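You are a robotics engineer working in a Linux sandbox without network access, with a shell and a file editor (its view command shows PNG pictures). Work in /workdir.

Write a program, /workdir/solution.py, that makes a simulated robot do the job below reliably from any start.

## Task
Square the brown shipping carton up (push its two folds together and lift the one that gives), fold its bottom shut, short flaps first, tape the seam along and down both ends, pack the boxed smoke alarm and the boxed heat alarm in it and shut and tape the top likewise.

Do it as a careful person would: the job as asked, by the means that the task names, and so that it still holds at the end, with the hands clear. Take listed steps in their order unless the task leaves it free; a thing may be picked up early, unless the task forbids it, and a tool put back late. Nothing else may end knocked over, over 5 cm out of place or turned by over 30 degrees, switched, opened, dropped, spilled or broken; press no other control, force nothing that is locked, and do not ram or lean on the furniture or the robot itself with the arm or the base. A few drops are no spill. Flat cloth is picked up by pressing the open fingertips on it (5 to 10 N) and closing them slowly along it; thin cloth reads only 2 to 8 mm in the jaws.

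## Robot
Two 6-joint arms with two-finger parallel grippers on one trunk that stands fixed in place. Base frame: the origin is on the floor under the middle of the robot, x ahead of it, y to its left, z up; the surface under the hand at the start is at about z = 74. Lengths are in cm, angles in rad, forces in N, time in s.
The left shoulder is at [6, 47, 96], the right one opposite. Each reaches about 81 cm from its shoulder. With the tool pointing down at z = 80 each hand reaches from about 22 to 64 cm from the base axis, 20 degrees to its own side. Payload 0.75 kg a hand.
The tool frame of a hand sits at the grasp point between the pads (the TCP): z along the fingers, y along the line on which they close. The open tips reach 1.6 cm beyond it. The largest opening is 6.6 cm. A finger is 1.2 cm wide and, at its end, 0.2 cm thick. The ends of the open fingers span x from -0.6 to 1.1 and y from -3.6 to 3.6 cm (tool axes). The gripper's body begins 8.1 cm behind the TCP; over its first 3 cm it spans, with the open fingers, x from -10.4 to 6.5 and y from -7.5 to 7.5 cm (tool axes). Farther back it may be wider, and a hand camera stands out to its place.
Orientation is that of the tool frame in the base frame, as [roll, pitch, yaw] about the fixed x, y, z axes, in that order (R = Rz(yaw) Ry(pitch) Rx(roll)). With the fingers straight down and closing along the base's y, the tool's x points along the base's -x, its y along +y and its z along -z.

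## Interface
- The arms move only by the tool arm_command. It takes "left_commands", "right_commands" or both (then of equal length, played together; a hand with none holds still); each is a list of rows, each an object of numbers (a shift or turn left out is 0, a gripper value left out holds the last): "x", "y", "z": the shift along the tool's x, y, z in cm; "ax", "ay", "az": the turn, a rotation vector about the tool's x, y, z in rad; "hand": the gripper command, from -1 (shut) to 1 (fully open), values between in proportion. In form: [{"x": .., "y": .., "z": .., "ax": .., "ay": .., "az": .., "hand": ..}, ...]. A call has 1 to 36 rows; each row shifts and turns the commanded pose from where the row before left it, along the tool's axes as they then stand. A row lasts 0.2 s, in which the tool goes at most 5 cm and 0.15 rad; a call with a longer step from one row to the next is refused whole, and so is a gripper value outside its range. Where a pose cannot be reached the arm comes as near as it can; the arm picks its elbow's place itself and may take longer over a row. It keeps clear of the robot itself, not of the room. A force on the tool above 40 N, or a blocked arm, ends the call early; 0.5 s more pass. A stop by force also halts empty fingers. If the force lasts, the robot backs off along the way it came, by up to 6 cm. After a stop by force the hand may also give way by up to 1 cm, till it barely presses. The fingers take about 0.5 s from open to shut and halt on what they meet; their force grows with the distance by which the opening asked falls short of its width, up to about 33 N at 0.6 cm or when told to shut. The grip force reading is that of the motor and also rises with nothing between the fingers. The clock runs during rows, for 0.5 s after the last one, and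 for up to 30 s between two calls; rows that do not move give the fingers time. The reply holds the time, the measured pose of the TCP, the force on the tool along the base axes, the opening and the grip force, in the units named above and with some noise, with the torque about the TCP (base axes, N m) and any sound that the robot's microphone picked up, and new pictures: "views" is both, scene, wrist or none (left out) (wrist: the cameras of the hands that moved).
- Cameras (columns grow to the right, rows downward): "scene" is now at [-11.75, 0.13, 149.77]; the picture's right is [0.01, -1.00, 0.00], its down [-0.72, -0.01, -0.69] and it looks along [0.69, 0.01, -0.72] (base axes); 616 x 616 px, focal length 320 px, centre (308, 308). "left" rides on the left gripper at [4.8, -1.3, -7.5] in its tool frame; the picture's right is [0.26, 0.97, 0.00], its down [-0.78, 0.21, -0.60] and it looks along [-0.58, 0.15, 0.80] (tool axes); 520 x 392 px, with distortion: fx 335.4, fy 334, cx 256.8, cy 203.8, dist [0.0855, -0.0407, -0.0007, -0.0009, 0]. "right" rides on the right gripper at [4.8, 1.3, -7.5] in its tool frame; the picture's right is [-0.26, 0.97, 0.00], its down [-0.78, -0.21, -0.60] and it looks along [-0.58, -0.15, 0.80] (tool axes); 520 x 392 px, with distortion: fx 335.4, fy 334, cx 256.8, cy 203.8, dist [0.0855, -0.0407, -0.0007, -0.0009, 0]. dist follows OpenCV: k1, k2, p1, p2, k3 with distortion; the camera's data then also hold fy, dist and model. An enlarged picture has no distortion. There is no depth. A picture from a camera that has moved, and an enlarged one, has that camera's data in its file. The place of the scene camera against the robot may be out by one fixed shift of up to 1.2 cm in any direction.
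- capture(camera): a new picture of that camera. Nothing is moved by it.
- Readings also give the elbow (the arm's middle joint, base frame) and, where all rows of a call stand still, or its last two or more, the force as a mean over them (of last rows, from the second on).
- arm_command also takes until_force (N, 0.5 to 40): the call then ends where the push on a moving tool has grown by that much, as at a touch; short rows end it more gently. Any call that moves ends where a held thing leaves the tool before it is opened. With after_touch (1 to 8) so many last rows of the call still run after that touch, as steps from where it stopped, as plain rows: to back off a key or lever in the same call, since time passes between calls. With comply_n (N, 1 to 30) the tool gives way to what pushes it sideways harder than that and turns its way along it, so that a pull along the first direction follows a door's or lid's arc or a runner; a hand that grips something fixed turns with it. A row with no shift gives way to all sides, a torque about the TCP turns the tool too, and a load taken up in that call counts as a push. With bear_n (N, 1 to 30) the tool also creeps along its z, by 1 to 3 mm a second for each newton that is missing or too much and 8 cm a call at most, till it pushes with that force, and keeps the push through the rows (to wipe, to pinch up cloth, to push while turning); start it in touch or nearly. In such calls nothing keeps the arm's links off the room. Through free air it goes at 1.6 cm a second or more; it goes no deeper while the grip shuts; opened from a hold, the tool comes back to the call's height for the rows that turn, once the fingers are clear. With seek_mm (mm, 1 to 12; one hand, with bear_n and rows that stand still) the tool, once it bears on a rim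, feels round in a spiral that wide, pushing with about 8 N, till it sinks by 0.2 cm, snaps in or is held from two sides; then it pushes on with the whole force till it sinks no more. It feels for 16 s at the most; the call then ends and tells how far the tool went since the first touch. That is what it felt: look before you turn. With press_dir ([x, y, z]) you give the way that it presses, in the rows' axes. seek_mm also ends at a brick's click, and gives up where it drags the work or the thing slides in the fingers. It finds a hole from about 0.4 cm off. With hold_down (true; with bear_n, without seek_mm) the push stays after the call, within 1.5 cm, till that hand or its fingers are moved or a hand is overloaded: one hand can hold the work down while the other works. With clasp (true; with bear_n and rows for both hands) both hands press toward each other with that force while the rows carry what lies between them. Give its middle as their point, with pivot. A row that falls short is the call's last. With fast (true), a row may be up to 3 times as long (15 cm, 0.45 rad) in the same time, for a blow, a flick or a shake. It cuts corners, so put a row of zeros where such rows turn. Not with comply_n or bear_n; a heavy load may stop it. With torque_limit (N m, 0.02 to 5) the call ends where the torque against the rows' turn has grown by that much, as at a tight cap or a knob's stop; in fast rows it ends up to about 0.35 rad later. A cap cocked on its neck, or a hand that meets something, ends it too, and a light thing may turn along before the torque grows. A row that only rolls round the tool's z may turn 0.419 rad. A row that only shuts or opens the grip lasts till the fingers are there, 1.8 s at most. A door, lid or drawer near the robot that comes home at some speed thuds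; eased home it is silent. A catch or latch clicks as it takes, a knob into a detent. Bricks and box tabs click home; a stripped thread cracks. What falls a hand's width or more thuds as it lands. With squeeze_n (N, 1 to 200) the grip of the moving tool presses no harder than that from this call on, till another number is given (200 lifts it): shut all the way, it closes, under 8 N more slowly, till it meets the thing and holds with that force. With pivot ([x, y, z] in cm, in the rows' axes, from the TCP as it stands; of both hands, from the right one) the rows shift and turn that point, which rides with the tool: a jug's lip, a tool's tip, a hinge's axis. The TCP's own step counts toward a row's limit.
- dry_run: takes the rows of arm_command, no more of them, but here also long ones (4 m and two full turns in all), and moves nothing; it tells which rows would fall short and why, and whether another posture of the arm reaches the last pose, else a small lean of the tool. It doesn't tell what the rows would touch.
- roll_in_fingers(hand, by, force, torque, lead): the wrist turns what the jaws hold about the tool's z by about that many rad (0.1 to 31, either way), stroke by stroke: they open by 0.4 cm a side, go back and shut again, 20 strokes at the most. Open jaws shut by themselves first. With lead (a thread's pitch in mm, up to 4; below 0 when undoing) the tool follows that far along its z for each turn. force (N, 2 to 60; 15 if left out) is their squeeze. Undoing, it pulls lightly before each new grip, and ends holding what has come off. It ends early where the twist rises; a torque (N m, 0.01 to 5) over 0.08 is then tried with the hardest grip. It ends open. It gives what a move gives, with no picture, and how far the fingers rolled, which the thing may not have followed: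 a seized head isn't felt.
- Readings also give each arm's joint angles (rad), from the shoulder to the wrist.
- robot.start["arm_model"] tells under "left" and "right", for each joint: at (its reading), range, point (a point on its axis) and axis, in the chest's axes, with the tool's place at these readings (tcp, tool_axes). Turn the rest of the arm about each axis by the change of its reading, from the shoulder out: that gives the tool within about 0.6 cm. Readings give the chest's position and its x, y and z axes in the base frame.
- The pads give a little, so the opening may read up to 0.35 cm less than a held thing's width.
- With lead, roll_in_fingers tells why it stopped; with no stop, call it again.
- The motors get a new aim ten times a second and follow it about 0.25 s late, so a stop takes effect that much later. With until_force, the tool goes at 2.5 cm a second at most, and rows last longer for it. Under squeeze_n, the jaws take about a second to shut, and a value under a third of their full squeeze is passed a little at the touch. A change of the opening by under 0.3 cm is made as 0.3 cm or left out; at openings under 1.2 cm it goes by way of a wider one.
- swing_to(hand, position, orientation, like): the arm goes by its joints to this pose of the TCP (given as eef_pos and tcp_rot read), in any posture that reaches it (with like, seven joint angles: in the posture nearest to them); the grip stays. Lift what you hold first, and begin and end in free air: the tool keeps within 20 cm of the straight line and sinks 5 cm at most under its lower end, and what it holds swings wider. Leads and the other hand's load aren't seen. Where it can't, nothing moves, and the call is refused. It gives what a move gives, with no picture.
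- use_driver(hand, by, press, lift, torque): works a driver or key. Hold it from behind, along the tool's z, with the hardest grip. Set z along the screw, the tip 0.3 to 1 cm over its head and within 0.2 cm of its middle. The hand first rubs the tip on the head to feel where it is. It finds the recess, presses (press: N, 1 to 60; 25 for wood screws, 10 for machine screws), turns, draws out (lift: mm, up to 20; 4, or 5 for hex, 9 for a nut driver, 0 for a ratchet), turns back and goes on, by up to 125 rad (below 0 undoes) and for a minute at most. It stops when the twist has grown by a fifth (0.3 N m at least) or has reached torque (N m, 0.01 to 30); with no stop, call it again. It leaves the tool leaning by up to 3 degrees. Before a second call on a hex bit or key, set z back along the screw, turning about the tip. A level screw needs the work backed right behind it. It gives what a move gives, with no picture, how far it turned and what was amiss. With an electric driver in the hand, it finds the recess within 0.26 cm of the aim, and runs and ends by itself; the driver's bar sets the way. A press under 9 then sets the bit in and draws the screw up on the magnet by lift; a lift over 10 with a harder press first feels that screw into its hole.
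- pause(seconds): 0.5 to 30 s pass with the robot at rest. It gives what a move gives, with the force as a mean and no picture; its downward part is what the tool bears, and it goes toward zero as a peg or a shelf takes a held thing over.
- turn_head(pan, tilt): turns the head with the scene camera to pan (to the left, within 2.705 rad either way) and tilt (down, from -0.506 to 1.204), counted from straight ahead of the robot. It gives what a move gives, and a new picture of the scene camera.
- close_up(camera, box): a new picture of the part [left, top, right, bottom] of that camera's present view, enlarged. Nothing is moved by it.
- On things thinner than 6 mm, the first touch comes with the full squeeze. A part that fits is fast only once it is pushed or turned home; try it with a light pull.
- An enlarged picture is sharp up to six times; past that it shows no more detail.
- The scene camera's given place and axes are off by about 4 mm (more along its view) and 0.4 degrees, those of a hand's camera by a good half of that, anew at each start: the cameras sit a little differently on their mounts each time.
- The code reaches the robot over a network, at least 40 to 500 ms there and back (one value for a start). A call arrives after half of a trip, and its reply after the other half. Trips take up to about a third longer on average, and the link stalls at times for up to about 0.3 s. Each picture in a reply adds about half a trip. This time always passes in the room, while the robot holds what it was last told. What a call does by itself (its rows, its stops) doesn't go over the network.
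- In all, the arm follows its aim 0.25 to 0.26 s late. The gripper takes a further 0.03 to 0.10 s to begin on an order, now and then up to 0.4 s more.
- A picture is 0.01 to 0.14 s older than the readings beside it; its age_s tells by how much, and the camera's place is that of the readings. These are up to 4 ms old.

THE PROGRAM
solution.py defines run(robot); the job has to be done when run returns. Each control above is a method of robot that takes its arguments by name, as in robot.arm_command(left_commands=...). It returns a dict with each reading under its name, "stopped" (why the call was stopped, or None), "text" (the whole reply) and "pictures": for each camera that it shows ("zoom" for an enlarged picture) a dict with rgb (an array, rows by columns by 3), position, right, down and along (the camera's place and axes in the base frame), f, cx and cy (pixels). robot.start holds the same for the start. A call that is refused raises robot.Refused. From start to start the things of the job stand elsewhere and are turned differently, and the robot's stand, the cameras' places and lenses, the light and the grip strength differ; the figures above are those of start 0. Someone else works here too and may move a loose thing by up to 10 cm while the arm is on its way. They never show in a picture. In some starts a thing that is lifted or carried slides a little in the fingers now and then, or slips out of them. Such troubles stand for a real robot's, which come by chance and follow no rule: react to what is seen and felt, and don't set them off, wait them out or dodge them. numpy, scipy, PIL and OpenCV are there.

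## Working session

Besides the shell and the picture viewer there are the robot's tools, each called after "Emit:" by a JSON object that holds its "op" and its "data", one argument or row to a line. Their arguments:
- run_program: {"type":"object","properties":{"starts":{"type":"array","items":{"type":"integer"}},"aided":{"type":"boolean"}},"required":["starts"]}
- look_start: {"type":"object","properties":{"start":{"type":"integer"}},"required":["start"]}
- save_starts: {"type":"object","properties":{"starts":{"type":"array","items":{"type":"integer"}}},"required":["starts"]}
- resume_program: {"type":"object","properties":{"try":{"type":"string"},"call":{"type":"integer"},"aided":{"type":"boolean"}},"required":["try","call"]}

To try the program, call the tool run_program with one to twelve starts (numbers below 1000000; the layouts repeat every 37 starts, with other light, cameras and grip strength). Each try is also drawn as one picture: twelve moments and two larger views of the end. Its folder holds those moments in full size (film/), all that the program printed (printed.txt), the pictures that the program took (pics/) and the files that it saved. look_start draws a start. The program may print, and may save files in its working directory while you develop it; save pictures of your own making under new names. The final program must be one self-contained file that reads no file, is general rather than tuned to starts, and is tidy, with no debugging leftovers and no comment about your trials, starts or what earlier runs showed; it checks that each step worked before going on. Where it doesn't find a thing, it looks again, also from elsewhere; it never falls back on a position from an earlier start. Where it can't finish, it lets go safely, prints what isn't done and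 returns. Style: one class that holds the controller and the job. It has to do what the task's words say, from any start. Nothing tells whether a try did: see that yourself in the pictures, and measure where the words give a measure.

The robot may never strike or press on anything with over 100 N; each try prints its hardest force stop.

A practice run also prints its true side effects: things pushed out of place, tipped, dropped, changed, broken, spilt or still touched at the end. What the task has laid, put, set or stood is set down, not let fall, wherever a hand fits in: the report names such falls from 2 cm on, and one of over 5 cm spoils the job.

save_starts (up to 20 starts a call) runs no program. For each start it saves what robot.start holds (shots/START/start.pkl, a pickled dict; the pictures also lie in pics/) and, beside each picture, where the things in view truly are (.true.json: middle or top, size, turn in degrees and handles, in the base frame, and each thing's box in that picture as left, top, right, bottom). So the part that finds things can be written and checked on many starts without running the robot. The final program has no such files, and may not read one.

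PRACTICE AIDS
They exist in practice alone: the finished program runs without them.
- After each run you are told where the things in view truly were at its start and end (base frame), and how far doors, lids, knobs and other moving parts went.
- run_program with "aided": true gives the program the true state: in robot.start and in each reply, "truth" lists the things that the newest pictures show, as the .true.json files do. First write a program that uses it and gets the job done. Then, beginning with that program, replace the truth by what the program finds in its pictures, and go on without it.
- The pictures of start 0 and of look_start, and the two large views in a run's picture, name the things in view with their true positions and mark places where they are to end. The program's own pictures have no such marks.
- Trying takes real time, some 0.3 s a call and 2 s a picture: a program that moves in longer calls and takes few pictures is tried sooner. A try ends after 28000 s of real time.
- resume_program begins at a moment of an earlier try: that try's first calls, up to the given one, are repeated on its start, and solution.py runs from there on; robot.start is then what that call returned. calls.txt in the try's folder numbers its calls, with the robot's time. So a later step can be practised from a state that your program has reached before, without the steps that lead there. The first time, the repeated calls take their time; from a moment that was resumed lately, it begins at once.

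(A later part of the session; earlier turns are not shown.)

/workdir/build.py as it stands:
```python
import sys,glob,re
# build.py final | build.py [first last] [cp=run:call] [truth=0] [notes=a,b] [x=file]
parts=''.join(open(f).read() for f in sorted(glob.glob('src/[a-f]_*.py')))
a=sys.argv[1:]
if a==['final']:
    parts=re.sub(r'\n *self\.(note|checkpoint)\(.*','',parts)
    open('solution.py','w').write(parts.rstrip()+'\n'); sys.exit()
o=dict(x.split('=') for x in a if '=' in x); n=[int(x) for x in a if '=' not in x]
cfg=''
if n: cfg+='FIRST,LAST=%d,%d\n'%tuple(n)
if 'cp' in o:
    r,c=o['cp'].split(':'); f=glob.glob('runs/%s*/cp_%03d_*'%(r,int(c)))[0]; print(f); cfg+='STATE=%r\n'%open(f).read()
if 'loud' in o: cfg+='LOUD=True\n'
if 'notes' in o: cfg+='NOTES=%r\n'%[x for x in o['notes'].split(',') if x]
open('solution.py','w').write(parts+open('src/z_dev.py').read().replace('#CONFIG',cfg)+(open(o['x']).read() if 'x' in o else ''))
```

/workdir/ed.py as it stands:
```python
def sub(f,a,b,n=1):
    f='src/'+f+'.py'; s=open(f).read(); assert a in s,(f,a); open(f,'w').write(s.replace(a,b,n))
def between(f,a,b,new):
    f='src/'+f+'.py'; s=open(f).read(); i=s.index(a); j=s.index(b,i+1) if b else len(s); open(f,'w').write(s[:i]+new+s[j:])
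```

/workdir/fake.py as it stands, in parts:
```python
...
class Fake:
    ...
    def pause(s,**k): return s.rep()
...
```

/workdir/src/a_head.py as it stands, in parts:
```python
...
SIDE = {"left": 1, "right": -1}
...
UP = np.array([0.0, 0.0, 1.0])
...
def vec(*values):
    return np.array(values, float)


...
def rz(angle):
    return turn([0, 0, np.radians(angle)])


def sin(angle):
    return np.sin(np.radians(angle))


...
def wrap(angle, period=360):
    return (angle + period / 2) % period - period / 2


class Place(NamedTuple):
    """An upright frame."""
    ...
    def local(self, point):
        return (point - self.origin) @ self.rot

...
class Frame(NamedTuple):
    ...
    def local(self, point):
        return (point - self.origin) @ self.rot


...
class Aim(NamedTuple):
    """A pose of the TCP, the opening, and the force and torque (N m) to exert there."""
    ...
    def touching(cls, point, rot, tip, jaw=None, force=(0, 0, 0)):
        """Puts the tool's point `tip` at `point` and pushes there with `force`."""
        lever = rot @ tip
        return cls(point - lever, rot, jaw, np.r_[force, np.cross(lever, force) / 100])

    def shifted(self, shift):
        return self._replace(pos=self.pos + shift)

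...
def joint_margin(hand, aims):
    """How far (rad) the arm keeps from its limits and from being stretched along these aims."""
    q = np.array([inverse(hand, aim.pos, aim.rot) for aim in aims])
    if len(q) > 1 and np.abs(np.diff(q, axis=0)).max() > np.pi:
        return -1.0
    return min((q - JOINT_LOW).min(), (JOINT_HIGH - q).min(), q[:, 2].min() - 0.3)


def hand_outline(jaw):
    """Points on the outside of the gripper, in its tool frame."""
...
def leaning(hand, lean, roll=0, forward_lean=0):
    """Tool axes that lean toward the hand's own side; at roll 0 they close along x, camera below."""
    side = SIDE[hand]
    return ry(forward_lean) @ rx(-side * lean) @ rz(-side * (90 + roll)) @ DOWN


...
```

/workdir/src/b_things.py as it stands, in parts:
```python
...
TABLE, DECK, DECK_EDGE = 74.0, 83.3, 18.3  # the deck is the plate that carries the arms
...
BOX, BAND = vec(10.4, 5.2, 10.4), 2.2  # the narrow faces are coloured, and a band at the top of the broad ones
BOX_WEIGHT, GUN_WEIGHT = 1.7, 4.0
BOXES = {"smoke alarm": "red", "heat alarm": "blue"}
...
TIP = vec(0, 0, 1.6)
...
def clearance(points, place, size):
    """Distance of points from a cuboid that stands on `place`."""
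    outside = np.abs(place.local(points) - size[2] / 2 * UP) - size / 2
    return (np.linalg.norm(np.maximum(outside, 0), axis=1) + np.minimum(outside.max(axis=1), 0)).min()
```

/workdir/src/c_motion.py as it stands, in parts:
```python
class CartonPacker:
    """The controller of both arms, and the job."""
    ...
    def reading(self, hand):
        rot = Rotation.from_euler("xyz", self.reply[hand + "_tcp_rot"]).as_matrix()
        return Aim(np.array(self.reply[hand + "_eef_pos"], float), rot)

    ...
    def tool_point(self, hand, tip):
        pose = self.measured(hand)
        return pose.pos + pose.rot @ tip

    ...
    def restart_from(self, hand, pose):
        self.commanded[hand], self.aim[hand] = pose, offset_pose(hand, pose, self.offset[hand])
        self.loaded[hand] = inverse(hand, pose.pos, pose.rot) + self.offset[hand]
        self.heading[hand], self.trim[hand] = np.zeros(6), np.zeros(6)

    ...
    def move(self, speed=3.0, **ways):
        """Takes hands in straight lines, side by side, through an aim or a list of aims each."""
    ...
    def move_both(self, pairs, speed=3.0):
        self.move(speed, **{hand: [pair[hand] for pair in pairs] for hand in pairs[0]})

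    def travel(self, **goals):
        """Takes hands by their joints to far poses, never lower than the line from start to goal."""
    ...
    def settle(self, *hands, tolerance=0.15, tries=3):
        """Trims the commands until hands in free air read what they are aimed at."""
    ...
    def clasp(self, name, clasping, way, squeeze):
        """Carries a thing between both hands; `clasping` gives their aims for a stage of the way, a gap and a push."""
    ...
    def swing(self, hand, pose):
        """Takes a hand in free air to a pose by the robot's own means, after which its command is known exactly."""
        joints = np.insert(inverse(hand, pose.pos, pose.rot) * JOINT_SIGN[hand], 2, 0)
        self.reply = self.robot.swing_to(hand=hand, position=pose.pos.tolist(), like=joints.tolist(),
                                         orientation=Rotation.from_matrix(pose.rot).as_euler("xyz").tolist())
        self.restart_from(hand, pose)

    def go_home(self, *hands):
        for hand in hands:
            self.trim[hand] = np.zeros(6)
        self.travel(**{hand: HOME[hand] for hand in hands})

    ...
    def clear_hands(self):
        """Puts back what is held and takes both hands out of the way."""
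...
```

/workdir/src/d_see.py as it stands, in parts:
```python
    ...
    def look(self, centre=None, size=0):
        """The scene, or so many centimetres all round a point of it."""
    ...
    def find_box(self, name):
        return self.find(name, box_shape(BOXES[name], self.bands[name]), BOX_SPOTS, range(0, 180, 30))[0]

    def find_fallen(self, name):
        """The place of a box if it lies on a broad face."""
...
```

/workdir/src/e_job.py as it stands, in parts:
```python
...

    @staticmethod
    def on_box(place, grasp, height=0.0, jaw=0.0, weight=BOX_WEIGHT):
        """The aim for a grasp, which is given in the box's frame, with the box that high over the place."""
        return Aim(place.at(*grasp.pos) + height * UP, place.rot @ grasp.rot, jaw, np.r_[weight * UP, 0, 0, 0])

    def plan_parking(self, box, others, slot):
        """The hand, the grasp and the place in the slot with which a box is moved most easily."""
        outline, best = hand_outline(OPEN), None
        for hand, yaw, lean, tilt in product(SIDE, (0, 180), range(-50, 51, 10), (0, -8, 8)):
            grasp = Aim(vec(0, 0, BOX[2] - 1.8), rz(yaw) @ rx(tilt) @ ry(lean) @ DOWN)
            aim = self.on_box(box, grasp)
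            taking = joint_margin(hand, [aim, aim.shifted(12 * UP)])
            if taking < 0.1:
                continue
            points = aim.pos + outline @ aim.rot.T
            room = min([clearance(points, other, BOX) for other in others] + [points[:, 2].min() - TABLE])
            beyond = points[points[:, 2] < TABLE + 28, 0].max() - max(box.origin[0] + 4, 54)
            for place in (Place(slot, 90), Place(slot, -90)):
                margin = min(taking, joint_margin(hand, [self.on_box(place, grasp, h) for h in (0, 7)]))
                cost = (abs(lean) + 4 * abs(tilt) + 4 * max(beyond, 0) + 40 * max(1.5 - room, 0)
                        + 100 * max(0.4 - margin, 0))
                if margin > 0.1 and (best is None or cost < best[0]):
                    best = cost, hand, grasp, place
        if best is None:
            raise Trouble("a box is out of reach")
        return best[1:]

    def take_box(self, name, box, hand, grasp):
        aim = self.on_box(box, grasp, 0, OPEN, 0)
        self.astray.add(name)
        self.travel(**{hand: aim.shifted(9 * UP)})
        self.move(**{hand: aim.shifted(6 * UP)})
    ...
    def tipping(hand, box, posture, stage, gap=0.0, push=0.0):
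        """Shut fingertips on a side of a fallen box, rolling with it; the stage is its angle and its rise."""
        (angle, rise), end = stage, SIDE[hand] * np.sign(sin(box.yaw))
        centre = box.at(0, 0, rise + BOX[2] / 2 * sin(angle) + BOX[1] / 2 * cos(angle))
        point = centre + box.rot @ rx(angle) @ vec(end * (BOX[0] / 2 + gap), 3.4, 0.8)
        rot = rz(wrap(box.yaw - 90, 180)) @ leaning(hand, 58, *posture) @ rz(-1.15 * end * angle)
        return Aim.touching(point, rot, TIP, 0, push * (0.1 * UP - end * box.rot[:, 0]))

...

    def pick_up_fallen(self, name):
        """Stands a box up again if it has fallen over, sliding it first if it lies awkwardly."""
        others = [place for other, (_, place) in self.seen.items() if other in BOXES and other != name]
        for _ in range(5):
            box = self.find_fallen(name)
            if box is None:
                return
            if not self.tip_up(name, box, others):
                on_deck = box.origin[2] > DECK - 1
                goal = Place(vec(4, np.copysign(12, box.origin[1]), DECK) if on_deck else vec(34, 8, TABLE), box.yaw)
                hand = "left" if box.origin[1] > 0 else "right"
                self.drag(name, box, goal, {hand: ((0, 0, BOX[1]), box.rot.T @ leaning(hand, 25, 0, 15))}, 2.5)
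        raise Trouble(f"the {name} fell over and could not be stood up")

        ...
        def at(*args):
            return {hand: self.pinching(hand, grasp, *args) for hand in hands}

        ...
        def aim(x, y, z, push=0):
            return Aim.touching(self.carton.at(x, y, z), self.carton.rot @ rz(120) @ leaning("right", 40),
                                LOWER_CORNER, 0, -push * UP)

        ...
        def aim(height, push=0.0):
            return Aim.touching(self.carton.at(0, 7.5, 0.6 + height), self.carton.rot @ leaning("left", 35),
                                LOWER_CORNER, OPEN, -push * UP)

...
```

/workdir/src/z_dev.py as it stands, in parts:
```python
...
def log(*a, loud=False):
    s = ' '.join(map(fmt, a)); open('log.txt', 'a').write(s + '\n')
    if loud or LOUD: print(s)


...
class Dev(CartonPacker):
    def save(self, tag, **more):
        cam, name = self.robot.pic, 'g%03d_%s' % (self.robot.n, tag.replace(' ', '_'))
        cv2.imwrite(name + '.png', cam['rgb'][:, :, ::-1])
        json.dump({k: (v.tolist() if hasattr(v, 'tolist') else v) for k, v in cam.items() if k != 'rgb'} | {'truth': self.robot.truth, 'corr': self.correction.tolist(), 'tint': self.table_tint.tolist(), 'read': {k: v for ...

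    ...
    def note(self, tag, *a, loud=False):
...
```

Emit:
{"op": "resume_program", "data": {
  "try": "106_start23",
  "call": 336,
  "aided": true
}}

```text
start 23: the program ran to its end; ended at 635 s after 29 calls; force stops 0; side effects: sh smoke is still touched; sh smoke was dropped, not set down; boxed smoke alarm was let fall 11 cm into its place; picture: runs/109_start23/film.png
truly, at the start (base frame, cm): boxed smoke alarm middle [34.6, 9.2, 79.2], turned 108.0 degrees; brown shipping carton inside top [34.7, -17.2, 82.8], turned -73.0 degrees; boxed heat alarm middle [55.4, 6.4, 79.2], turned -167.0 degrees; brown shipping carton left wall middle [39.2, -12.2, 74.9], turned to 2.0 degrees (shut 90.0, open 0.0); brown shipping carton left bottom flap middle [29.4, -15.2, 74.9], turned to 0.0 degrees (shut 90.0, open 0.0); brown shipping carton front bottom flap middle [30.0, -18.7, 74.2], turned to 0.0 degrees (shut 90.0, open 0.0); brown shipping carton back wall middle [45.2, -31.8, 75.2], turned to 178.0 degrees (shut 90.0, open 0.0); brown shipping carton left top flap middle [48.9, -9.2, 74.9], turned to 0.0 degrees (shut 90.0, open 0.0); brown shipping carton back bottom flap middle [35.0, -34.9, 75.2], turned to 0.0 degrees (shut 90.0, open 0.0); brown shipping carton front top flap middle [50.3, -12.4, 74.2], turned to 0.0 degrees (shut 90.0, open 0.0); brown shipping carton back top flap middle [55.3, -28.7, 75.2], turned to 0.0 degrees (shut 90.0, open 0.0); carton leaflet middle [73.7, -15.4, 87.3], turned -91.0 degrees
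truly, at the end (base frame, cm): brown shipping carton middle [46.4, -4.3, 80.5], turned -87.0 degrees; boxed smoke alarm middle [-2.6, -1.1, 85.9], turned 92.0 degrees; boxed heat alarm middle [37.6, 0.8, 79.9], turned 93.0 degrees; brown shipping carton back top flap middle [29.0, -5.2, 91.1], turned to -1.2 degrees (shut 90.0, open 0.0); brown shipping carton back wall middle [29.1, -5.2, 80.5], turned to 90.1 degrees (shut 90.0, open 0.0); brown shipping carton left top flap middle [37.1, 7.5, 90.7], turned to 0.0 degrees (shut 90.0, open 0.0); brown shipping carton right top flap middle [38.4, -16.9, 90.7], turned to 0.0 degrees (shut 90.0, open 0.0); brown shipping carton back bottom flap middle [33.4, -4.9, 74.2], turned to 90.0 degrees (shut 90.0, open 0.0); brown shipping carton left wall middle [37.1, 7.5, 80.5], turned to 89.9 degrees (shut 90.0, open 0.0); brown shipping carton right wall middle [38.4, -16.9, 80.5], turned to 89.9 degrees (shut 90.0, open 0.0); brown shipping carton right bottom flap middle [38.2, -12.6, 74.5], turned to 89.8 degrees (shut 90.0, open 0.0)
truly, parts that move: brown shipping carton left wall turns from 90 (shut) to 0 (open) degrees: 2 at the start, 2 to 89.9 on the way, 89.9 at the end; brown shipping carton left bottom flap turns from 90 (shut) to 0 (open) degrees: 0 at the start, 0 to 0 on the way, 0 at the end; brown shipping carton front bottom flap turns from 90 (shut) to 0 (open) degrees: 0 at the start, 0 to 0 on the way, 0 at the end; brown shipping carton back wall turns from 90 (shut) to 0 (open) degrees: 178 at the start, 90.1 to 178 on the way, 90.1 at the end; brown shipping carton left top flap turns from 90 (shut) to 0 (open) degrees: 0 at the start, 0 to 0 on the way, 0 at the end; brown shipping carton back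 bottom flap turns from 90 (shut) to 0 (open) degrees: 0 at the start, 0 to 90 on the way, 90 at the end; brown shipping carton front top flap turns from 90 (shut) to 0 (open) degrees: 0 at the start, -4.3 to 0 on the way, -4.3 at the end; brown shipping carton back top flap turns from 90 (shut) to 0 (open) degrees: 0 at the start, -1.2 to 0 on the way, -1.2 at the end
282 fallen smoke alarm (-2.4 -0.9 83.3|90) 0.82  
sq [-2.7, -1.1, 85.9] 90 [5.3  0.09 3.46] [-5.15  0.23  3.47] [-0.1, 19.9, -3.7] [-2.7, -16.1, -5.0]
up [-2.7, -1.1, 85.9] 90 [5.27 0.17 4.79] [-5.22  0.08  4.8 ] [-0.1, 11.2, -9.2] [-0.1, -12.2, -9.8]
up [-2.7, -1.0, 85.9] 90 [ 4.61 -0.25  7.98] [-4.61 -0.49  8.01] [-0.8, 0.9, -7.7] [0.0, -0.9, -7.9]
sq [-2.6, -1.0, 85.9] 90 [5.2  0.05 3.74] [-5.14  0.14  3.58] [3.0, 26.8, -3.8] [-1.5, -21.4, -4.8]
up [-2.6, -1.0, 85.9] 90 [5.22 0.03 4.91] [-5.19  0.02  4.93] [1.0, 20.5, -9.7] [0.9, -21.2, -11.2]
up [-2.6, -1.0, 85.9] 90 [ 4.24 -0.56  8.67] [-4.13 -0.61  8.66] [-0.3, 1.0, -7.3] [-0.9, -0.6, -8.1]
  TEXT 305 left hand out of reach, approached as far as the arm can: row 4 (row 4: joint 4 at its end (1 is at the should
FAILED Trouble('a pose was out of reach') ['custom:1706', 'move:559', 'play:525', 'after_stop:536']
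306 failed  | (37.8 -4.7 80.5|3) [37.1  7.5 80.5] [29.1 -5.2 80.5] wall 90 B - 90 - 90 T 0 0 - -1
```

```bash
cd /workdir && cat > x.py <<'EOF'
def custom(job):
    for h in SIDE: job.restart_from(h, job.reading(h))
    for h in SIDE: job.swing(h, job.reading(h).shifted(UP))
    job.go_home(*SIDE)
    box = job.find_fallen('smoke alarm')
    def both(posture, lean, jaw, rise, gap=0, push=0):
        out = {}
        for hand, end in SIDE.items():
            rot = leaning(hand, lean, *posture)
            out[hand] = Aim.touching(box.at(end * (5.2 + gap), 0, 3.6 + rise), rot, TIP, jaw, push * (0.1 * UP - end * box.rot[:, 0]))
        return out
    def show(tag):
        job.look(box.origin + 4 * UP, 16); job.save(tag)
        t = job.robot.T.get('boxed smoke alarm', {})
        log(tag, t.get('centre'), t.get('tilt'), *[box.local(job.tool_point(h, TIP)) for h in SIDE], *[job.reply[h + '_force'] for h in SIDE], loud=True)
    for roll, lean, jaw in ((180, 50, 0), (180, 50, 2.4), (0, 58, 0), (0, 68, 0), (0, 68, 2.4), (-90, 58, 0), (90, 45, 0), (0, 35, 2.4), (180, 35, 2.4)):
        score = lambda fl: min(joint_margin(h, [both((roll, fl), lean, jaw, *a)[h] for a in ((12, 4), (0, 3), (0, 0), (4, 0))]) for h in SIDE)
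        fl = max(range(-25, 26, 5), key=lambda fl: min(score(fl), 0.25) - abs(fl) / 1000)
        log('---', roll, lean, jaw, fl, score(fl), loud=True)
        if score(fl) < 0.08: continue
        b = partial(both, (roll, fl), lean, jaw)
        try:
            job.travel(**b(12, 4))
            job.move(2.0, **b(0, 3)); job.settle(*SIDE)
            job.move_both([b(0), b(0, 0, 12)], 1.2)
            job.move(0.8, **b(1.2, 0, 12)); show('up')
            job.move(0.8, **b(-0.2, 0, 12))
            job.move_both([b(0), b(0, 3), b(12, 4)], 1.2)
        except Trouble as t:
            log(t, loud=True); job.clear_hands()
EOF
python3 build.py cp=106_start23:277 notes=clasped x=x.py
```

```text
runs/106_start23/cp_277_7_packing_the_alarms.b64
```

Emit:
{"op": "resume_program", "data": {
  "try": "106_start23",
  "call": 336,
  "aided": true
}}

```text
start 23: the program ran to its end; ended at 770 s after 98 calls; force stops 1, the hardest at 44 N; side effects: sh smoke is still touched; sh smoke was dropped, not set down; boxed smoke alarm was let fall 11 cm into its place; picture: runs/110_start23/film.png
truly, at the start (base frame, cm): boxed smoke alarm middle [34.6, 9.2, 79.2], turned 108.0 degrees; brown shipping carton inside top [34.7, -17.2, 82.8], turned -73.0 degrees; boxed heat alarm middle [55.4, 6.4, 79.2], turned -167.0 degrees; brown shipping carton left wall middle [39.2, -12.2, 74.9], turned to 2.0 degrees (shut 90.0, open 0.0); brown shipping carton left bottom flap middle [29.4, -15.2, 74.9], turned to 0.0 degrees (shut 90.0, open 0.0); brown shipping carton front bottom flap middle [30.0, -18.7, 74.2], turned to 0.0 degrees (shut 90.0, open 0.0); brown shipping carton back wall middle [45.2, -31.8, 75.2], turned to 178.0 degrees (shut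 90.0, open 0.0); brown shipping carton left top flap middle [48.9, -9.2, 74.9], turned to 0.0 degrees (shut 90.0, open 0.0); brown shipping carton back bottom flap middle [35.0, -34.9, 75.2], turned to 0.0 degrees (shut 90.0, open 0.0); brown shipping carton front top flap middle [50.3, -12.4, 74.2], turned to 0.0 degrees (shut 90.0, open 0.0); brown shipping carton back top flap middle [55.3, -28.7, 75.2], turned to 0.0 degrees (shut 90.0, open 0.0); carton leaflet middle [73.7, -15.4, 87.3], turned -91.0 degrees
truly, at the end (base frame, cm): brown shipping carton middle [46.4, -4.3, 80.5], turned -87.0 degrees; boxed smoke alarm middle [-4.1, -1.2, 85.9], turned 89.0 degrees; boxed heat alarm middle [37.6, 0.8, 79.9], turned 93.0 degrees; brown shipping carton back top flap middle [29.0, -5.2, 91.1], turned to -1.2 degrees (shut 90.0, open 0.0); brown shipping carton back wall middle [29.1, -5.2, 80.5], turned to 90.1 degrees (shut 90.0, open 0.0); brown shipping carton left top flap middle [37.1, 7.5, 90.7], turned to 0.0 degrees (shut 90.0, open 0.0); brown shipping carton right top flap middle [38.4, -16.9, 90.7], turned to 0.0 degrees (shut 90.0, open 0.0); brown shipping carton left wall middle [37.1, 7.5, 80.5], turned to 89.9 degrees (shut 90.0, open 0.0); brown shipping carton back bottom flap middle [33.4, -4.9, 74.2], turned to 90.0 degrees (shut 90.0, open 0.0)
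truly, parts that move: brown shipping carton left wall turns from 90 (shut) to 0 (open) degrees: 2 at the start, 2 to 89.9 on the way, 89.9 at the end; brown shipping carton left bottom flap turns from 90 (shut) to 0 (open) degrees: 0 at the start, 0 to 0 on the way, 0 at the end; brown shipping carton front bottom flap turns from 90 (shut) to 0 (open) degrees: 0 at the start, 0 to 0 on the way, 0 at the end; brown shipping carton back wall turns from 90 (shut) to 0 (open) degrees: 178 at the start, 90.1 to 178 on the way, 90.1 at the end; brown shipping carton left top flap turns from 90 (shut) to 0 (open) degrees: 0 at the start, 0 to 0 on the way, 0 at the end; brown shipping carton back bottom flap turns from 90 (shut) to 0 (open) degrees: 0 at the start, 0 to 90 on the way, 90 at the end; brown shipping carton front top flap turns from 90 (shut) to 0 (open) degrees: 0 at the start, -4.3 to 0 on the way, -4.3 at the end; brown shipping carton back top flap turns from 90 (shut) to 0 (open) degrees: 0 at the start, -1.2 to 0 on the way, -1.2 at the end
282 fallen smoke alarm (-2.4 -0.9 83.3|90) 0.82  
--- 180 50 0 -10 0.31
up [-2.9, -1.1, 85.9] 90 [5.71 0.59 4.39] [-5.76  0.09  4.37] [-1.9, 20.5, -7.6] [-0.5, -20.9, -8.2]
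--- 180 50 2.40 -10 0.31
up [-3.2, -1.0, 85.9] 90 [5.66 0.24 4.29] [-5.66  0.3   4.1 ] [-0.2, 20.6, -8.1] [-0.8, -19.2, -9.1]
  TEXT 298 stopped in row 2 (left hand): the force on the tool passed its limit at 44 N (the readings are from after the 
stopped in row 2 (left hand): the force on the tool passed its limit at 44 N (the readings are from after the stop); the commanded pose is now the measured one
--- 0 58 0 -5 0.31
up [-3.8, -1.1, 85.9] 90 [ 5.28 -0.03  4.84] [-5.2  -0.08  4.76] [-0.3, 14.0, -8.7] [-0.8, -14.0, -10.0]
--- 0 68 0 -10 0.27
up [-3.9, -1.1, 85.9] 90 [5.19 0.11 4.65] [-5.19  0.09  4.61] [-1.3, 11.4, -9.9] [0.1, -14.4, -10.7]
--- 0 68 2.40 -10 0.27
up [-3.8, -1.1, 85.9] 90 [ 5.17 -0.1   5.03] [-5.19  0.11  4.81] [-1.1, 10.4, -8.7] [-0.1, -12.1, -10.5]
--- -90 58 0 5 0.10
up [-3.8, -1.1, 85.9] 90 [5.14 0.18 4.85] [-5.2   0.29  4.85] [-0.6, 12.8, -10.3] [-0.1, -13.3, -10.6]
--- 90 45 0 -10 0.29
up [-3.7, -1.1, 86.7] 100 [5.22 0.17 4.81] [-5.13 -0.07  4.79] [-0.1, 11.6, -7.8] [-0.8, -11.8, -8.0]
--- 0 35 2.40 -5 0.25
up [-4.1, -1.1, 85.9] 90 [5.33 0.13 4.63] [-5.29  0.24  4.88] [0.8, 12.8, -8.4] [0.0, -12.8, -7.8]
--- 180 35 2.40 -5 0.25
up [-4.1, -1.2, 85.9] 90 [5.7  0.51 4.37] [-5.93  0.29  4.06] [0.3, 20.5, -7.4] [0.5, -20.9, -9.3]
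```

```bash
cd /workdir && ls runs/110_start23/g*up.png && python3 -c "
import cv2,glob,numpy as np
fs=sorted(glob.glob('runs/110_start23/g*up.png'))
ims=[cv2.resize(cv2.imread(f),(420,420)) for f in fs]
ims=[np.clip(255*(i/255.)**0.6,0,255).astype(np.uint8) for i in ims]
while len(ims)%3: ims.append(np.zeros_like(ims[0]))
cv2.imwrite('m.png',np.vstack([np.hstack(ims[i:i+3]) for i in range(0,len(ims),3)]))
"
```

```text
runs/110_start23/g289_up.png
runs/110_start23/g297_up.png
runs/110_start23/g314_up.png
runs/110_start23/g322_up.png
runs/110_start23/g331_up.png
runs/110_start23/g342_up.png
runs/110_start23/g353_up.png
runs/110_start23/g363_up.png
runs/110_start23/g373_up.png
```

View /workdir/m.png

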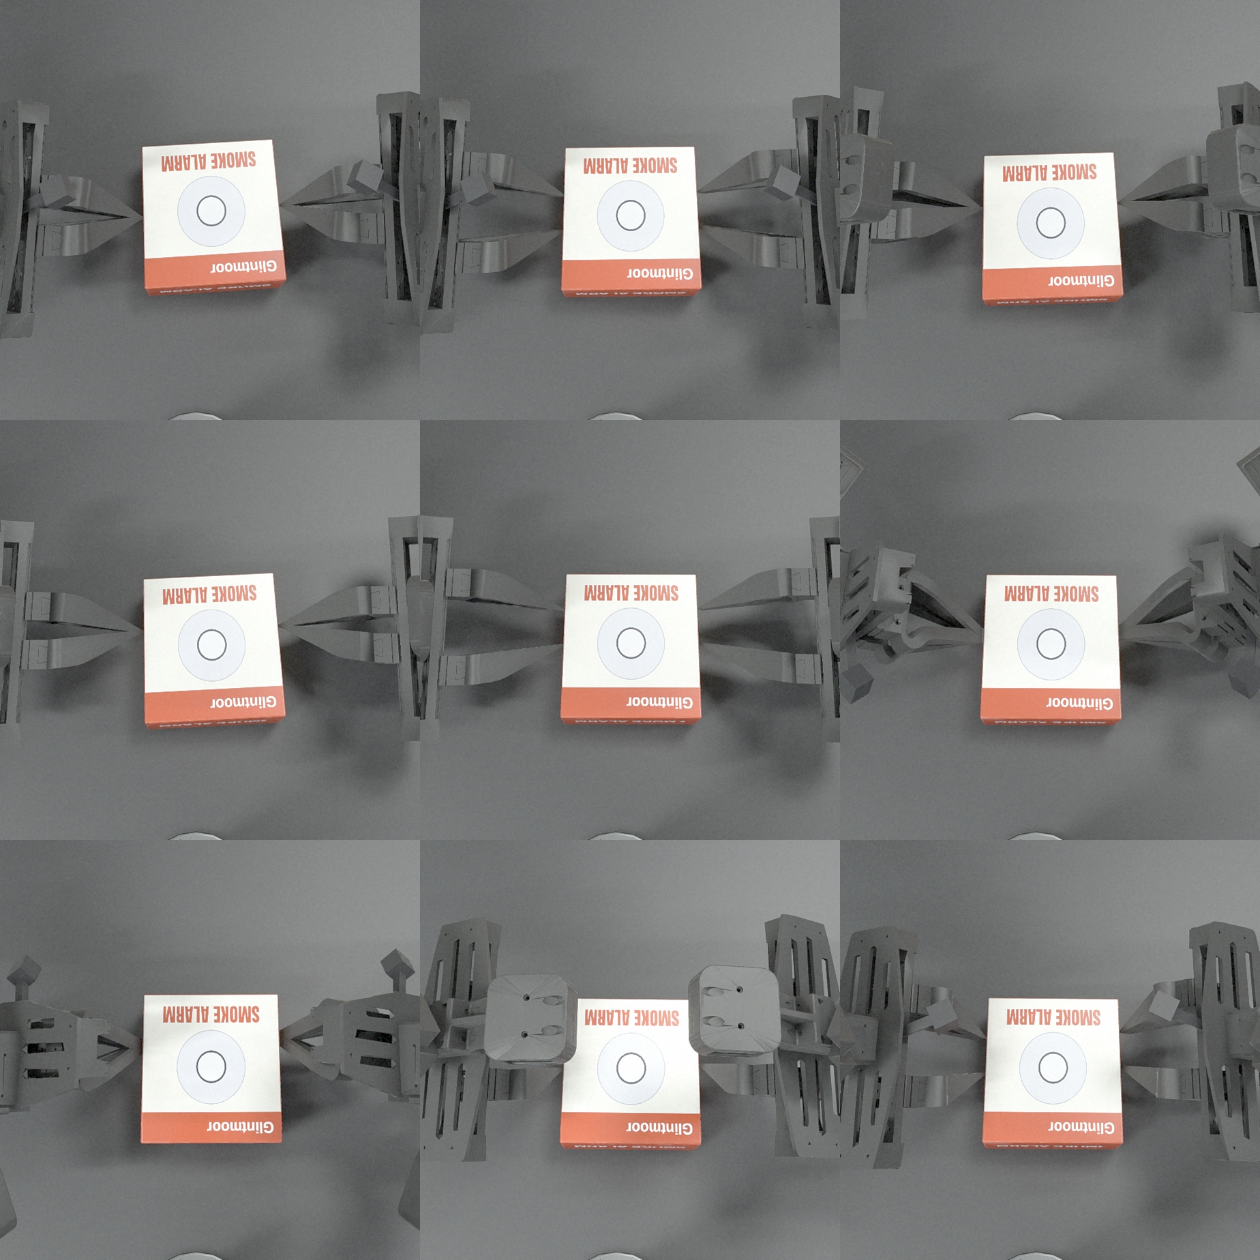

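```bash
cd /workdir && cat > x.py <<'EOF'
def custom(job):
    for h in SIDE: job.restart_from(h, job.reading(h))
    for h in SIDE: job.swing(h, job.reading(h).shifted(UP))
    job.go_home(*SIDE)
    box = job.find_fallen('smoke alarm')
    def both(posture, lean, jaw, rise, gap=0, push=0):
        out = {}
        for hand, end in SIDE.items():
            rot = leaning(hand, lean, *posture)
            out[hand] = Aim.touching(box.at(end * (5.2 + gap), 0, 2.4 + rise), rot, TIP, jaw, push * (0.1 * UP - end * box.rot[:, 0]))
        return out
    def show():
        job.look(box.origin + 4 * UP, 16)
        t = job.robot.T.get('boxed smoke alarm', {})
        return '%s %s [%.1f %.1f] %.0f' % (t.get('centre'), t.get('tilt'), *[box.local(job.tool_point(h, TIP))[2] for h in SIDE], job.reply['left_force'][1])
    for roll, lean, jaw, push in ((90, 45, 0, 12), (90, 45, 0, 6), (90, 35, 0, 12), (90, 52, 0, 12), (-90, 45, 0, 12), (45, 45, 0, 12), (0, 45, 0, 12), (0, 45, 0, 4), (0, 58, 0, 4), (135, 40, 0, 12), (90, 45, 0, 12)):
        score = lambda fl: min(joint_margin(h, [both((roll, fl), lean, jaw, *a)[h] for a in ((12, 4), (0, 3), (0, 0), (4, 0))]) for h in SIDE)
        fl = max(range(-25, 26, 5), key=lambda fl: min(score(fl), 0.25) - abs(fl) / 1000)
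        if score(fl) < 0.08: continue
        b = partial(both, (roll, fl), lean, jaw)
        try:
            job.travel(**b(12, 4))
            job.move(2.0, **b(0, 3)); job.settle(*SIDE)
            job.move_both([b(0), b(0, 0, push)], 1.2)
            job.move(0.8, **b(2.2, 0, push)); s1 = show()
            job.robot.pause(seconds=2); s2 = show()
            log(roll, lean, fl, push, '|', s1, '|', s2, loud=True)
            job.move(0.8, **b(-0.2, 0, push))
            job.move_both([b(0), b(0, 3), b(12, 4)], 1.2)
            c = job.robot.T['boxed smoke alarm']['centre']; box = Place(vec(c[0] + 0.2, c[1] + 0.1, DECK), box.yaw)
        except Trouble as t:
            log(t, loud=True); job.clear_hands()
EOF
python3 build.py cp=106_start23:277 notes=clasped x=x.py
```

```text
runs/106_start23/cp_277_7_packing_the_alarms.b64
```

Emit:
{"op": "resume_program", "data": {
  "try": "106_start23",
  "call": 336,
  "aided": true
}}

```text
start 23: the program ran to its end; ended at 786 s after 118 calls; force stops 0; side effects: sh smoke is still touched; sh smoke was dropped, not set down; boxed smoke alarm was let fall 11 cm into its place; picture: runs/111_start23/film.png
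truly, at the start (base frame, cm): boxed smoke alarm middle [34.6, 9.2, 79.2], turned 108.0 degrees; brown shipping carton inside top [34.7, -17.2, 82.8], turned -73.0 degrees; boxed heat alarm middle [55.4, 6.4, 79.2], turned -167.0 degrees; brown shipping carton left wall middle [39.2, -12.2, 74.9], turned to 2.0 degrees (shut 90.0, open 0.0); brown shipping carton left bottom flap middle [29.4, -15.2, 74.9], turned to 0.0 degrees (shut 90.0, open 0.0); brown shipping carton front bottom flap middle [30.0, -18.7, 74.2], turned to 0.0 degrees (shut 90.0, open 0.0); brown shipping carton back wall middle [45.2, -31.8, 75.2], turned to 178.0 degrees (shut 90.0, open 0.0); brown shipping carton left top flap middle [48.9, -9.2, 74.9], turned to 0.0 degrees (shut 90.0, open 0.0); brown shipping carton back bottom flap middle [35.0, -34.9, 75.2], turned to 0.0 degrees (shut 90.0, open 0.0); brown shipping carton front top flap middle [50.3, -12.4, 74.2], turned to 0.0 degrees (shut 90.0, open 0.0); brown shipping carton back top flap middle [55.3, -28.7, 75.2], turned to 0.0 degrees (shut 90.0, open 0.0); carton leaflet middle [73.7, -15.4, 87.3], turned -91.0 degrees
truly, at the end (base frame, cm): brown shipping carton middle [46.4, -4.3, 80.5], turned -87.0 degrees; boxed smoke alarm middle [-3.4, -1.9, 85.9], turned 91.0 degrees; boxed heat alarm middle [37.6, 0.8, 79.9], turned 93.0 degrees; brown shipping carton back top flap middle [29.0, -5.2, 91.1], turned to -1.2 degrees (shut 90.0, open 0.0); brown shipping carton back wall middle [29.1, -5.2, 80.5], turned to 90.1 degrees (shut 90.0, open 0.0); brown shipping carton left top flap middle [37.1, 7.5, 90.7], turned to 0.0 degrees (shut 90.0, open 0.0); brown shipping carton right top flap middle [38.4, -16.9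, 90.7], turned to 0.0 degrees (shut 90.0, open 0.0); brown shipping carton back bottom flap middle [33.4, -4.9, 74.2], turned to 90.0 degrees (shut 90.0, open 0.0)
truly, parts that move: brown shipping carton left wall turns from 90 (shut) to 0 (open) degrees: 2 at the start, 2 to 89.9 on the way, 89.9 at the end; brown shipping carton left bottom flap turns from 90 (shut) to 0 (open) degrees: 0 at the start, 0 to 0 on the way, 0 at the end; brown shipping carton front bottom flap turns from 90 (shut) to 0 (open) degrees: 0 at the start, 0 to 0 on the way, 0 at the end; brown shipping carton back wall turns from 90 (shut) to 0 (open) degrees: 178 at the start, 90.1 to 178 on the way, 90.1 at the end; brown shipping carton left top flap turns from 90 (shut) to 0 (open) degrees: 0 at the start, 0 to 0 on the way, 0 at the end; brown shipping carton back bottom flap turns from 90 (shut) to 0 (open) degrees: 0 at the start, 0 to 90 on the way, 90 at the end; brown shipping carton front top flap turns from 90 (shut) to 0 (open) degrees: 0 at the start, -4.3 to 0 on the way, -4.3 at the end; brown shipping carton back top flap turns from 90 (shut) to 0 (open) degrees: 0 at the start, -1.2 to 0 on the way, -1.2 at the end
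282 fallen smoke alarm (-2.4 -0.9 83.3|90) 0.82  
90 45 -10 12 | [-2.8, -1.3, 87.9] 89 [4.7 4.2] 14 | [-2.8, -1.3, 88.0] 89 [4.7 4.2] 14
90 45 -10 6 | [-2.9, -1.4, 87.8] 90 [4.5 4.4] 7 | [-3.0, -1.4, 87.9] 90 [4.5 4.4] 7
90 35 -10 12 | [-3.1, -1.5, 87.9] 90 [4.6 4.2] 12 | [-3.1, -1.6, 88.0] 90 [4.6 4.2] 12
90 52 -5 12 | [-3.1, -1.6, 85.9] 90 [4.5 4.5] 14 | [-3.2, -1.6, 86.0] 90 [4.5 4.5] 14
-90 45 25 12 | [-3.3, -1.5, 87.9] 90 [4.2 4.6] 12 | [-3.4, -1.5, 88.0] 90 [4.2 4.6] 12
45 45 -10 12 | [-3.4, -1.5, 86.0] 90 [4.3 4.5] 14 | [-3.5, -1.4, 86.0] 90 [4.3 4.5] 14
0 45 -10 12 | [-3.7, -1.4, 85.9] 90 [4.2 4.4] 14 | [-3.7, -1.4, 85.9] 90 [4.2 4.4] 14
0 45 -10 4 | [-3.8, -1.4, 85.9] 90 [4.3 4.5] 6 | [-3.8, -1.4, 85.9] 90 [4.3 4.5] 6
0 58 -5 4 | [-3.8, -1.5, 85.9] 90 [4.3 4.3] 9 | [-3.8, -1.5, 85.9] 90 [4.3 4.3] 9
135 40 -10 12 | [-3.6, -1.8, 88.0] 114 [5.0 4.3] 12 | [-3.7, -1.8, 88.1] 114 [5.0 4.3] 12
90 45 -10 12 | [-3.3, -2.0, 88.0] 90 [4.6 4.4] 12 | [-3.3, -2.0, 88.0] 90 [4.6 4.4] 12
```

```bash
cd /workdir && cat > /tmp/p.py <<'EOF'
import sys; sys.path.insert(0,'/workdir')
from ed import *
between('e_job','    @staticmethod\n    def tipping(','    def pick_up_fallen(self, name):','''    @staticmethod
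    def at_side(hand, box, posture, spot, gap=0.0, push=0.0):
        """The back of a shut finger on a side of a fallen box; the spot is y and z in the box's frame."""
        end = SIDE[hand] * np.sign(sin(box.yaw))
        return Aim.touching(box.at(end * (BOX[0] / 2 + gap), *spot), rz(wrap(box.yaw - 90, 180)) @ leaning(hand, 38, *posture),
                            TIP, 0, push * (0.1 * UP - end * box.rot[:, 0]))

    def plan_tipping(self, box, others):
        """How much room the hands have to raise the box's end that is toward y, and their best postures."""
        def room(hand, posture):
            aims = [self.at_side(hand, box, posture, spot, gap) for spot in (*TIPPING, (0, 24)) for gap in (0, 5)]
            points = np.vstack([aim.pos + hand_outline(0) @ aim.rot.T for aim in aims])
            return min([joint_margin(hand, aims)] + [clearance(points, other, BOX) / 4 for other in others])

        postures = {hand: max(product((-90, 90), (-20, -10, 10, 20)), key=partial(room, hand)) for hand in SIDE}
        return min(room(hand, posture) for hand, posture in postures.items()), postures

    def tip_up(self, name, box, others):
        """Lifts a fallen box by one end, at best its top, so that it swings upright; tells if the hands got at it."""
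        for quarter in (0, 90, -90, 180):
            frame = Place(box.origin, box.yaw + quarter)
            room, postures = self.plan_tipping(frame, others)
            self.note("q tipping", quarter, room, postures)
            if room > 0.12 and abs(sin(frame.yaw)) > 0.6:
                self.clasp(name, lambda *args: {hand: self.at_side(hand, frame, postures[hand], *args) for hand in SIDE},
                           TIPPING, 9)
                self.bands[name] = 0 if quarter else BAND
                return True
        return False

''')
sub('b_things','BOX_WEIGHT, GUN_WEIGHT','TIPPING = (3.4, 2.6), (2.5, 6.5), (0, 9.8), (0, 8.3)  # the way of the fingertips that stand a fallen box up\nBOX_WEIGHT, GUN_WEIGHT')
EOF
python3 /tmp/p.py && cat > x.py <<'EOF'
def custom(job):
    for h in SIDE: job.restart_from(h, job.reading(h))
    for h in SIDE: job.swing(h, job.reading(h).shifted(UP))
    job.go_home(*SIDE)
    job.pick_up_fallen('smoke alarm')
    log(job.find_box('smoke alarm'), loud=True)
EOF
python3 build.py cp=106_start23:277 notes=clasped x=x.py loud=1
cat > k9.py <<'EOF'
import glob
exec(''.join(open(f).read() for f in sorted(glob.glob('src/[a-e]_*.py'))))
J=CartonPacker.__new__(CartonPacker)
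for spot in (vec(-8,0,DECK),vec(3,0,DECK),vec(13,0,DECK),vec(3,12,DECK),vec(3,-12,DECK),vec(26,10,TABLE),vec(34,8,TABLE),vec(34,20,TABLE),vec(42,15,TABLE),vec(48,5,TABLE),vec(48,22,TABLE),vec(56,10,TABLE)):
    print(spot,' |'.join('%4d:%5.2f'%(yaw,J.plan_tipping(Place(spot,yaw),[])[0]) for yaw in (38,45,70,90,110,135,-45,-70,-90,-110,-135)))
EOF
python3 k9.py
```

```text
runs/106_start23/cp_277_7_packing_the_alarms.b64
[-8.   0.  83.3]   38: 0.68 |  45: 0.69 |  70: 0.31 |  90: 0.65 | 110: 0.31 | 135: 0.69 | -45: 0.69 | -70: 0.43 | -90: 0.52 |-110: 0.43 |-135: 0.69
[ 3.   0.  83.3]   38: 0.65 |  45: 0.64 |  70: 0.51 |  90: 0.44 | 110: 0.51 | 135: 0.64 | -45: 0.64 | -70: 0.64 | -90: 0.31 |-110: 0.64 |-135: 0.64
[13.   0.  83.3]   38: 0.70 |  45: 0.59 |  70: 0.57 |  90: 0.38 | 110: 0.57 | 135: 0.59 | -45: 0.68 | -70: 0.43 | -90: 0.51 |-110: 0.43 |-135: 0.68
[ 3.  12.  83.3]   38: 0.57 |  45: 0.56 |  70: 0.32 |  90: 0.36 | 110: 0.57 | 135: 0.60 | -45: 0.54 | -70: 0.44 | -90: 0.25 |-110: 0.50 |-135: 0.55
[  3.  -12.   83.3]   38: 0.57 |  45: 0.60 |  70: 0.57 |  90: 0.36 | 110: 0.32 | 135: 0.56 | -45: 0.55 | -70: 0.50 | -90: 0.25 |-110: 0.44 |-135: 0.54
[26. 10. 74.]   38: 0.37 |  45: 0.43 |  70: 0.29 |  90: 0.50 | 110: 0.42 | 135: 0.47 | -45: 0.29 | -70: 0.42 | -90: 0.46 |-110: 0.26 |-135: 0.47
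[34.  8. 74.]   38: 0.40 |  45: 0.44 |  70: 0.32 |  90: 0.48 | 110: 0.44 | 135: 0.38 | -45: 0.15 | -70: 0.37 | -90: 0.38 |-110: 0.41 |-135: 0.43
[34. 20. 74.]   38: 0.18 |  45: 0.18 |  70: 0.23 |  90: 0.15 | 110: 0.28 | 135:-0.12 | -45:-0.19 | -70: 0.05 | -90: 0.17 |-110: 0.23 |-135: 0.15
[42. 15. 74.]   38: 0.22 |  45: 0.16 |  70: 0.28 |  90: 0.26 | 110: 0.26 | 135:-0.15 | -45:-0.19 | -70:-0.02 | -90: 0.20 |-110: 0.21 |-135: 0.26
[48.  5. 74.]   38:-0.12 |  45:-0.10 |  70: 0.37 |  90: 0.36 | 110: 0.35 | 135:-0.12 | -45:-0.19 | -70: 0.12 | -90: 0.29 |-110: 0.30 |-135:-0.19
[48. 22. 74.]   38:-0.20 |  45:-0.20 |  70:-0.20 |  90:-0.15 | 110:-0.19 | 135:-0.19 | -45:-0.18 | -70:-0.19 | -90:-0.19 |-110:-0.19 |-135:-0.20
[56. 10. 74.]   38:-0.19 |  45:-0.19 |  70: 0.08 |  90:-0.10 | 110:-0.15 | 135:-0.19 | -45:-0.19 | -70:-0.19 | -90:-0.19 |-110: 0.08 |-135:-0.19
```

Emit:
{"op": "resume_program", "data": {
  "try": "106_start23",
  "call": 336,
  "aided": true
}}

```text
start 23: the program ran to its end; ended at 644 s after 31 calls; force stops 0; side effects: sh smoke is still touched; sh smoke was dropped, not set down; boxed smoke alarm was let fall 11 cm into its place; picture: runs/112_start23/film.png
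truly, at the start (base frame, cm): boxed smoke alarm middle [34.6, 9.2, 79.2], turned 108.0 degrees; brown shipping carton inside top [34.7, -17.2, 82.8], turned -73.0 degrees; boxed heat alarm middle [55.4, 6.4, 79.2], turned -167.0 degrees; brown shipping carton left wall middle [39.2, -12.2, 74.9], turned to 2.0 degrees (shut 90.0, open 0.0); brown shipping carton left bottom flap middle [29.4, -15.2, 74.9], turned to 0.0 degrees (shut 90.0, open 0.0); brown shipping carton front bottom flap middle [30.0, -18.7, 74.2], turned to 0.0 degrees (shut 90.0, open 0.0); brown shipping carton back wall middle [45.2, -31.8, 75.2], turned to 178.0 degrees (shut 90.0, open 0.0); brown shipping carton left top flap middle [48.9, -9.2, 74.9], turned to 0.0 degrees (shut 90.0, open 0.0); brown shipping carton back bottom flap middle [35.0, -34.9, 75.2], turned to 0.0 degrees (shut 90.0, open 0.0); brown shipping carton front top flap middle [50.3, -12.4, 74.2], turned to 0.0 degrees (shut 90.0, open 0.0); brown shipping carton back top flap middle [55.3, -28.7, 75.2], turned to 0.0 degrees (shut 90.0, open 0.0); carton leaflet middle [73.7, -15.4, 87.3], turned -91.0 degrees
truly, at the end (base frame, cm): brown shipping carton middle [46.4, -4.3, 80.5], turned -87.0 degrees; boxed smoke alarm middle [-3.3, -0.8, 88.5], turned 101.0 degrees; boxed heat alarm middle [37.6, 0.8, 79.9], turned 93.0 degrees; brown shipping carton right top flap middle [38.4, -16.9, 90.7], turned to 0.0 degrees (shut 90.0, open 0.0); brown shipping carton left top flap middle [37.1, 7.5, 90.7], turned to 0.0 degrees (shut 90.0, open 0.0); brown shipping carton right wall middle [38.4, -16.9, 80.5], turned to 89.9 degrees (shut 90.0, open 0.0); brown shipping carton back top flap middle [29.0, -5.2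, 91.1], turned to -1.2 degrees (shut 90.0, open 0.0); red tape gun middle [42.9, -63.6, 76.9], turned 2.0 degrees; brown shipping carton front top flap middle [46.7, -4.2, 91.1], turned to -4.3 degrees (shut 90.0, open 0.0)
truly, parts that move: brown shipping carton left wall turns from 90 (shut) to 0 (open) degrees: 2 at the start, 2 to 89.9 on the way, 89.9 at the end; brown shipping carton left bottom flap turns from 90 (shut) to 0 (open) degrees: 0 at the start, 0 to 0 on the way, 0 at the end; brown shipping carton front bottom flap turns from 90 (shut) to 0 (open) degrees: 0 at the start, 0 to 0 on the way, 0 at the end; brown shipping carton back wall turns from 90 (shut) to 0 (open) degrees: 178 at the start, 90.1 to 178 on the way, 90.1 at the end; brown shipping carton left top flap turns from 90 (shut) to 0 (open) degrees: 0 at the start, 0 to 0 on the way, 0 at the end; brown shipping carton back bottom flap turns from 90 (shut) to 0 (open) degrees: 0 at the start, 0 to 90 on the way, 90 at the end; brown shipping carton front top flap turns from 90 (shut) to 0 (open) degrees: 0 at the start, -4.3 to 0 on the way, -4.3 at the end; brown shipping carton back top flap turns from 90 (shut) to 0 (open) degrees: 0 at the start, -1.2 to 0 on the way, -1.2 at the end
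282 fallen smoke alarm (-2.4 -0.9 83.3|90) 0.82  
282 q tipping 0 0.53 {'left': (90, -20), 'right': (90, -20)}  
287 still (-2.4 -0.9 83.3|90) (-2.4 -0.9 83.3|90) 112.09 112.11 0.81  
289 clasped  | (37.8 -4.7 80.5|3) [37.1  7.5 80.5] [29.1 -5.2 80.5] wall 90 B - - - 90 T 0 0 - -1
294 fallen smoke alarm (-5.2 -1.0 83.3|91) 0.82  
294 q tipping 0 0.59 {'left': (90, -20), 'right': (90, -20)}  
299 still (-5.2 -1.0 83.3|91) (-5.2 -1.0 83.3|91) 112.03 112.06 0.81  
301 clasped  | (37.8 -4.8 80.5|3) wall - B - - - 90 T 0 0 - -1
306 fallen smoke alarm (7.7 -12.0 83.3|171) 0.36  
308 seen smoke alarm (-2.9 -0.6 83.3|101) 0.90  ERR 0.36 0.20 0.2
(-2.9 -0.6 83.3|101)
```

```bash
cd /workdir && cat > x.py <<'EOF'
def custom(job):
    global TIPPING
    for h in SIDE: job.restart_from(h, job.reading(h))
    for h in SIDE: job.swing(h, job.reading(h).shifted(UP))
    job.go_home(*SIDE)
    box = job.find_fallen('smoke alarm')
    def show(tag):
        job.look(box.origin + 4 * UP, 16); job.save(tag)
        t = job.robot.T.get('boxed smoke alarm', {})
        log(tag, t.get('centre'), t.get('tilt'), t.get('yaw'), *[box.local(job.tool_point(h, TIP)) for h in SIDE], job.reply['left_force'][1], loud=True)
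    b = lambda *a: {h: job.at_side(h, box, (90, -20), *a) for h in SIDE}
    job.travel(**b((3.4, 18), 5)); job.move(2.0, **b((3.4, 2.6), 3)); job.settle(*SIDE)
    job.move_both([b((3.4, 2.6)), b((3.4, 2.6), 0, 9)], 1.2); show('sq')
    for spot in ((2.5, 6.5), (1, 8.5), (0, 9.8), (0, 11), (0, 13), (0, 9.5), (0, 8.3)):
        job.move(1.2, **b(spot, 0, 9)); show('up')
    job.move_both([b((0, 8.3)), b((0, 8.3), 3)], 1.0); show('off')
EOF
python3 build.py cp=106_start23:277 notes=clasped x=x.py
```

```text
runs/106_start23/cp_277_7_packing_the_alarms.b64
```

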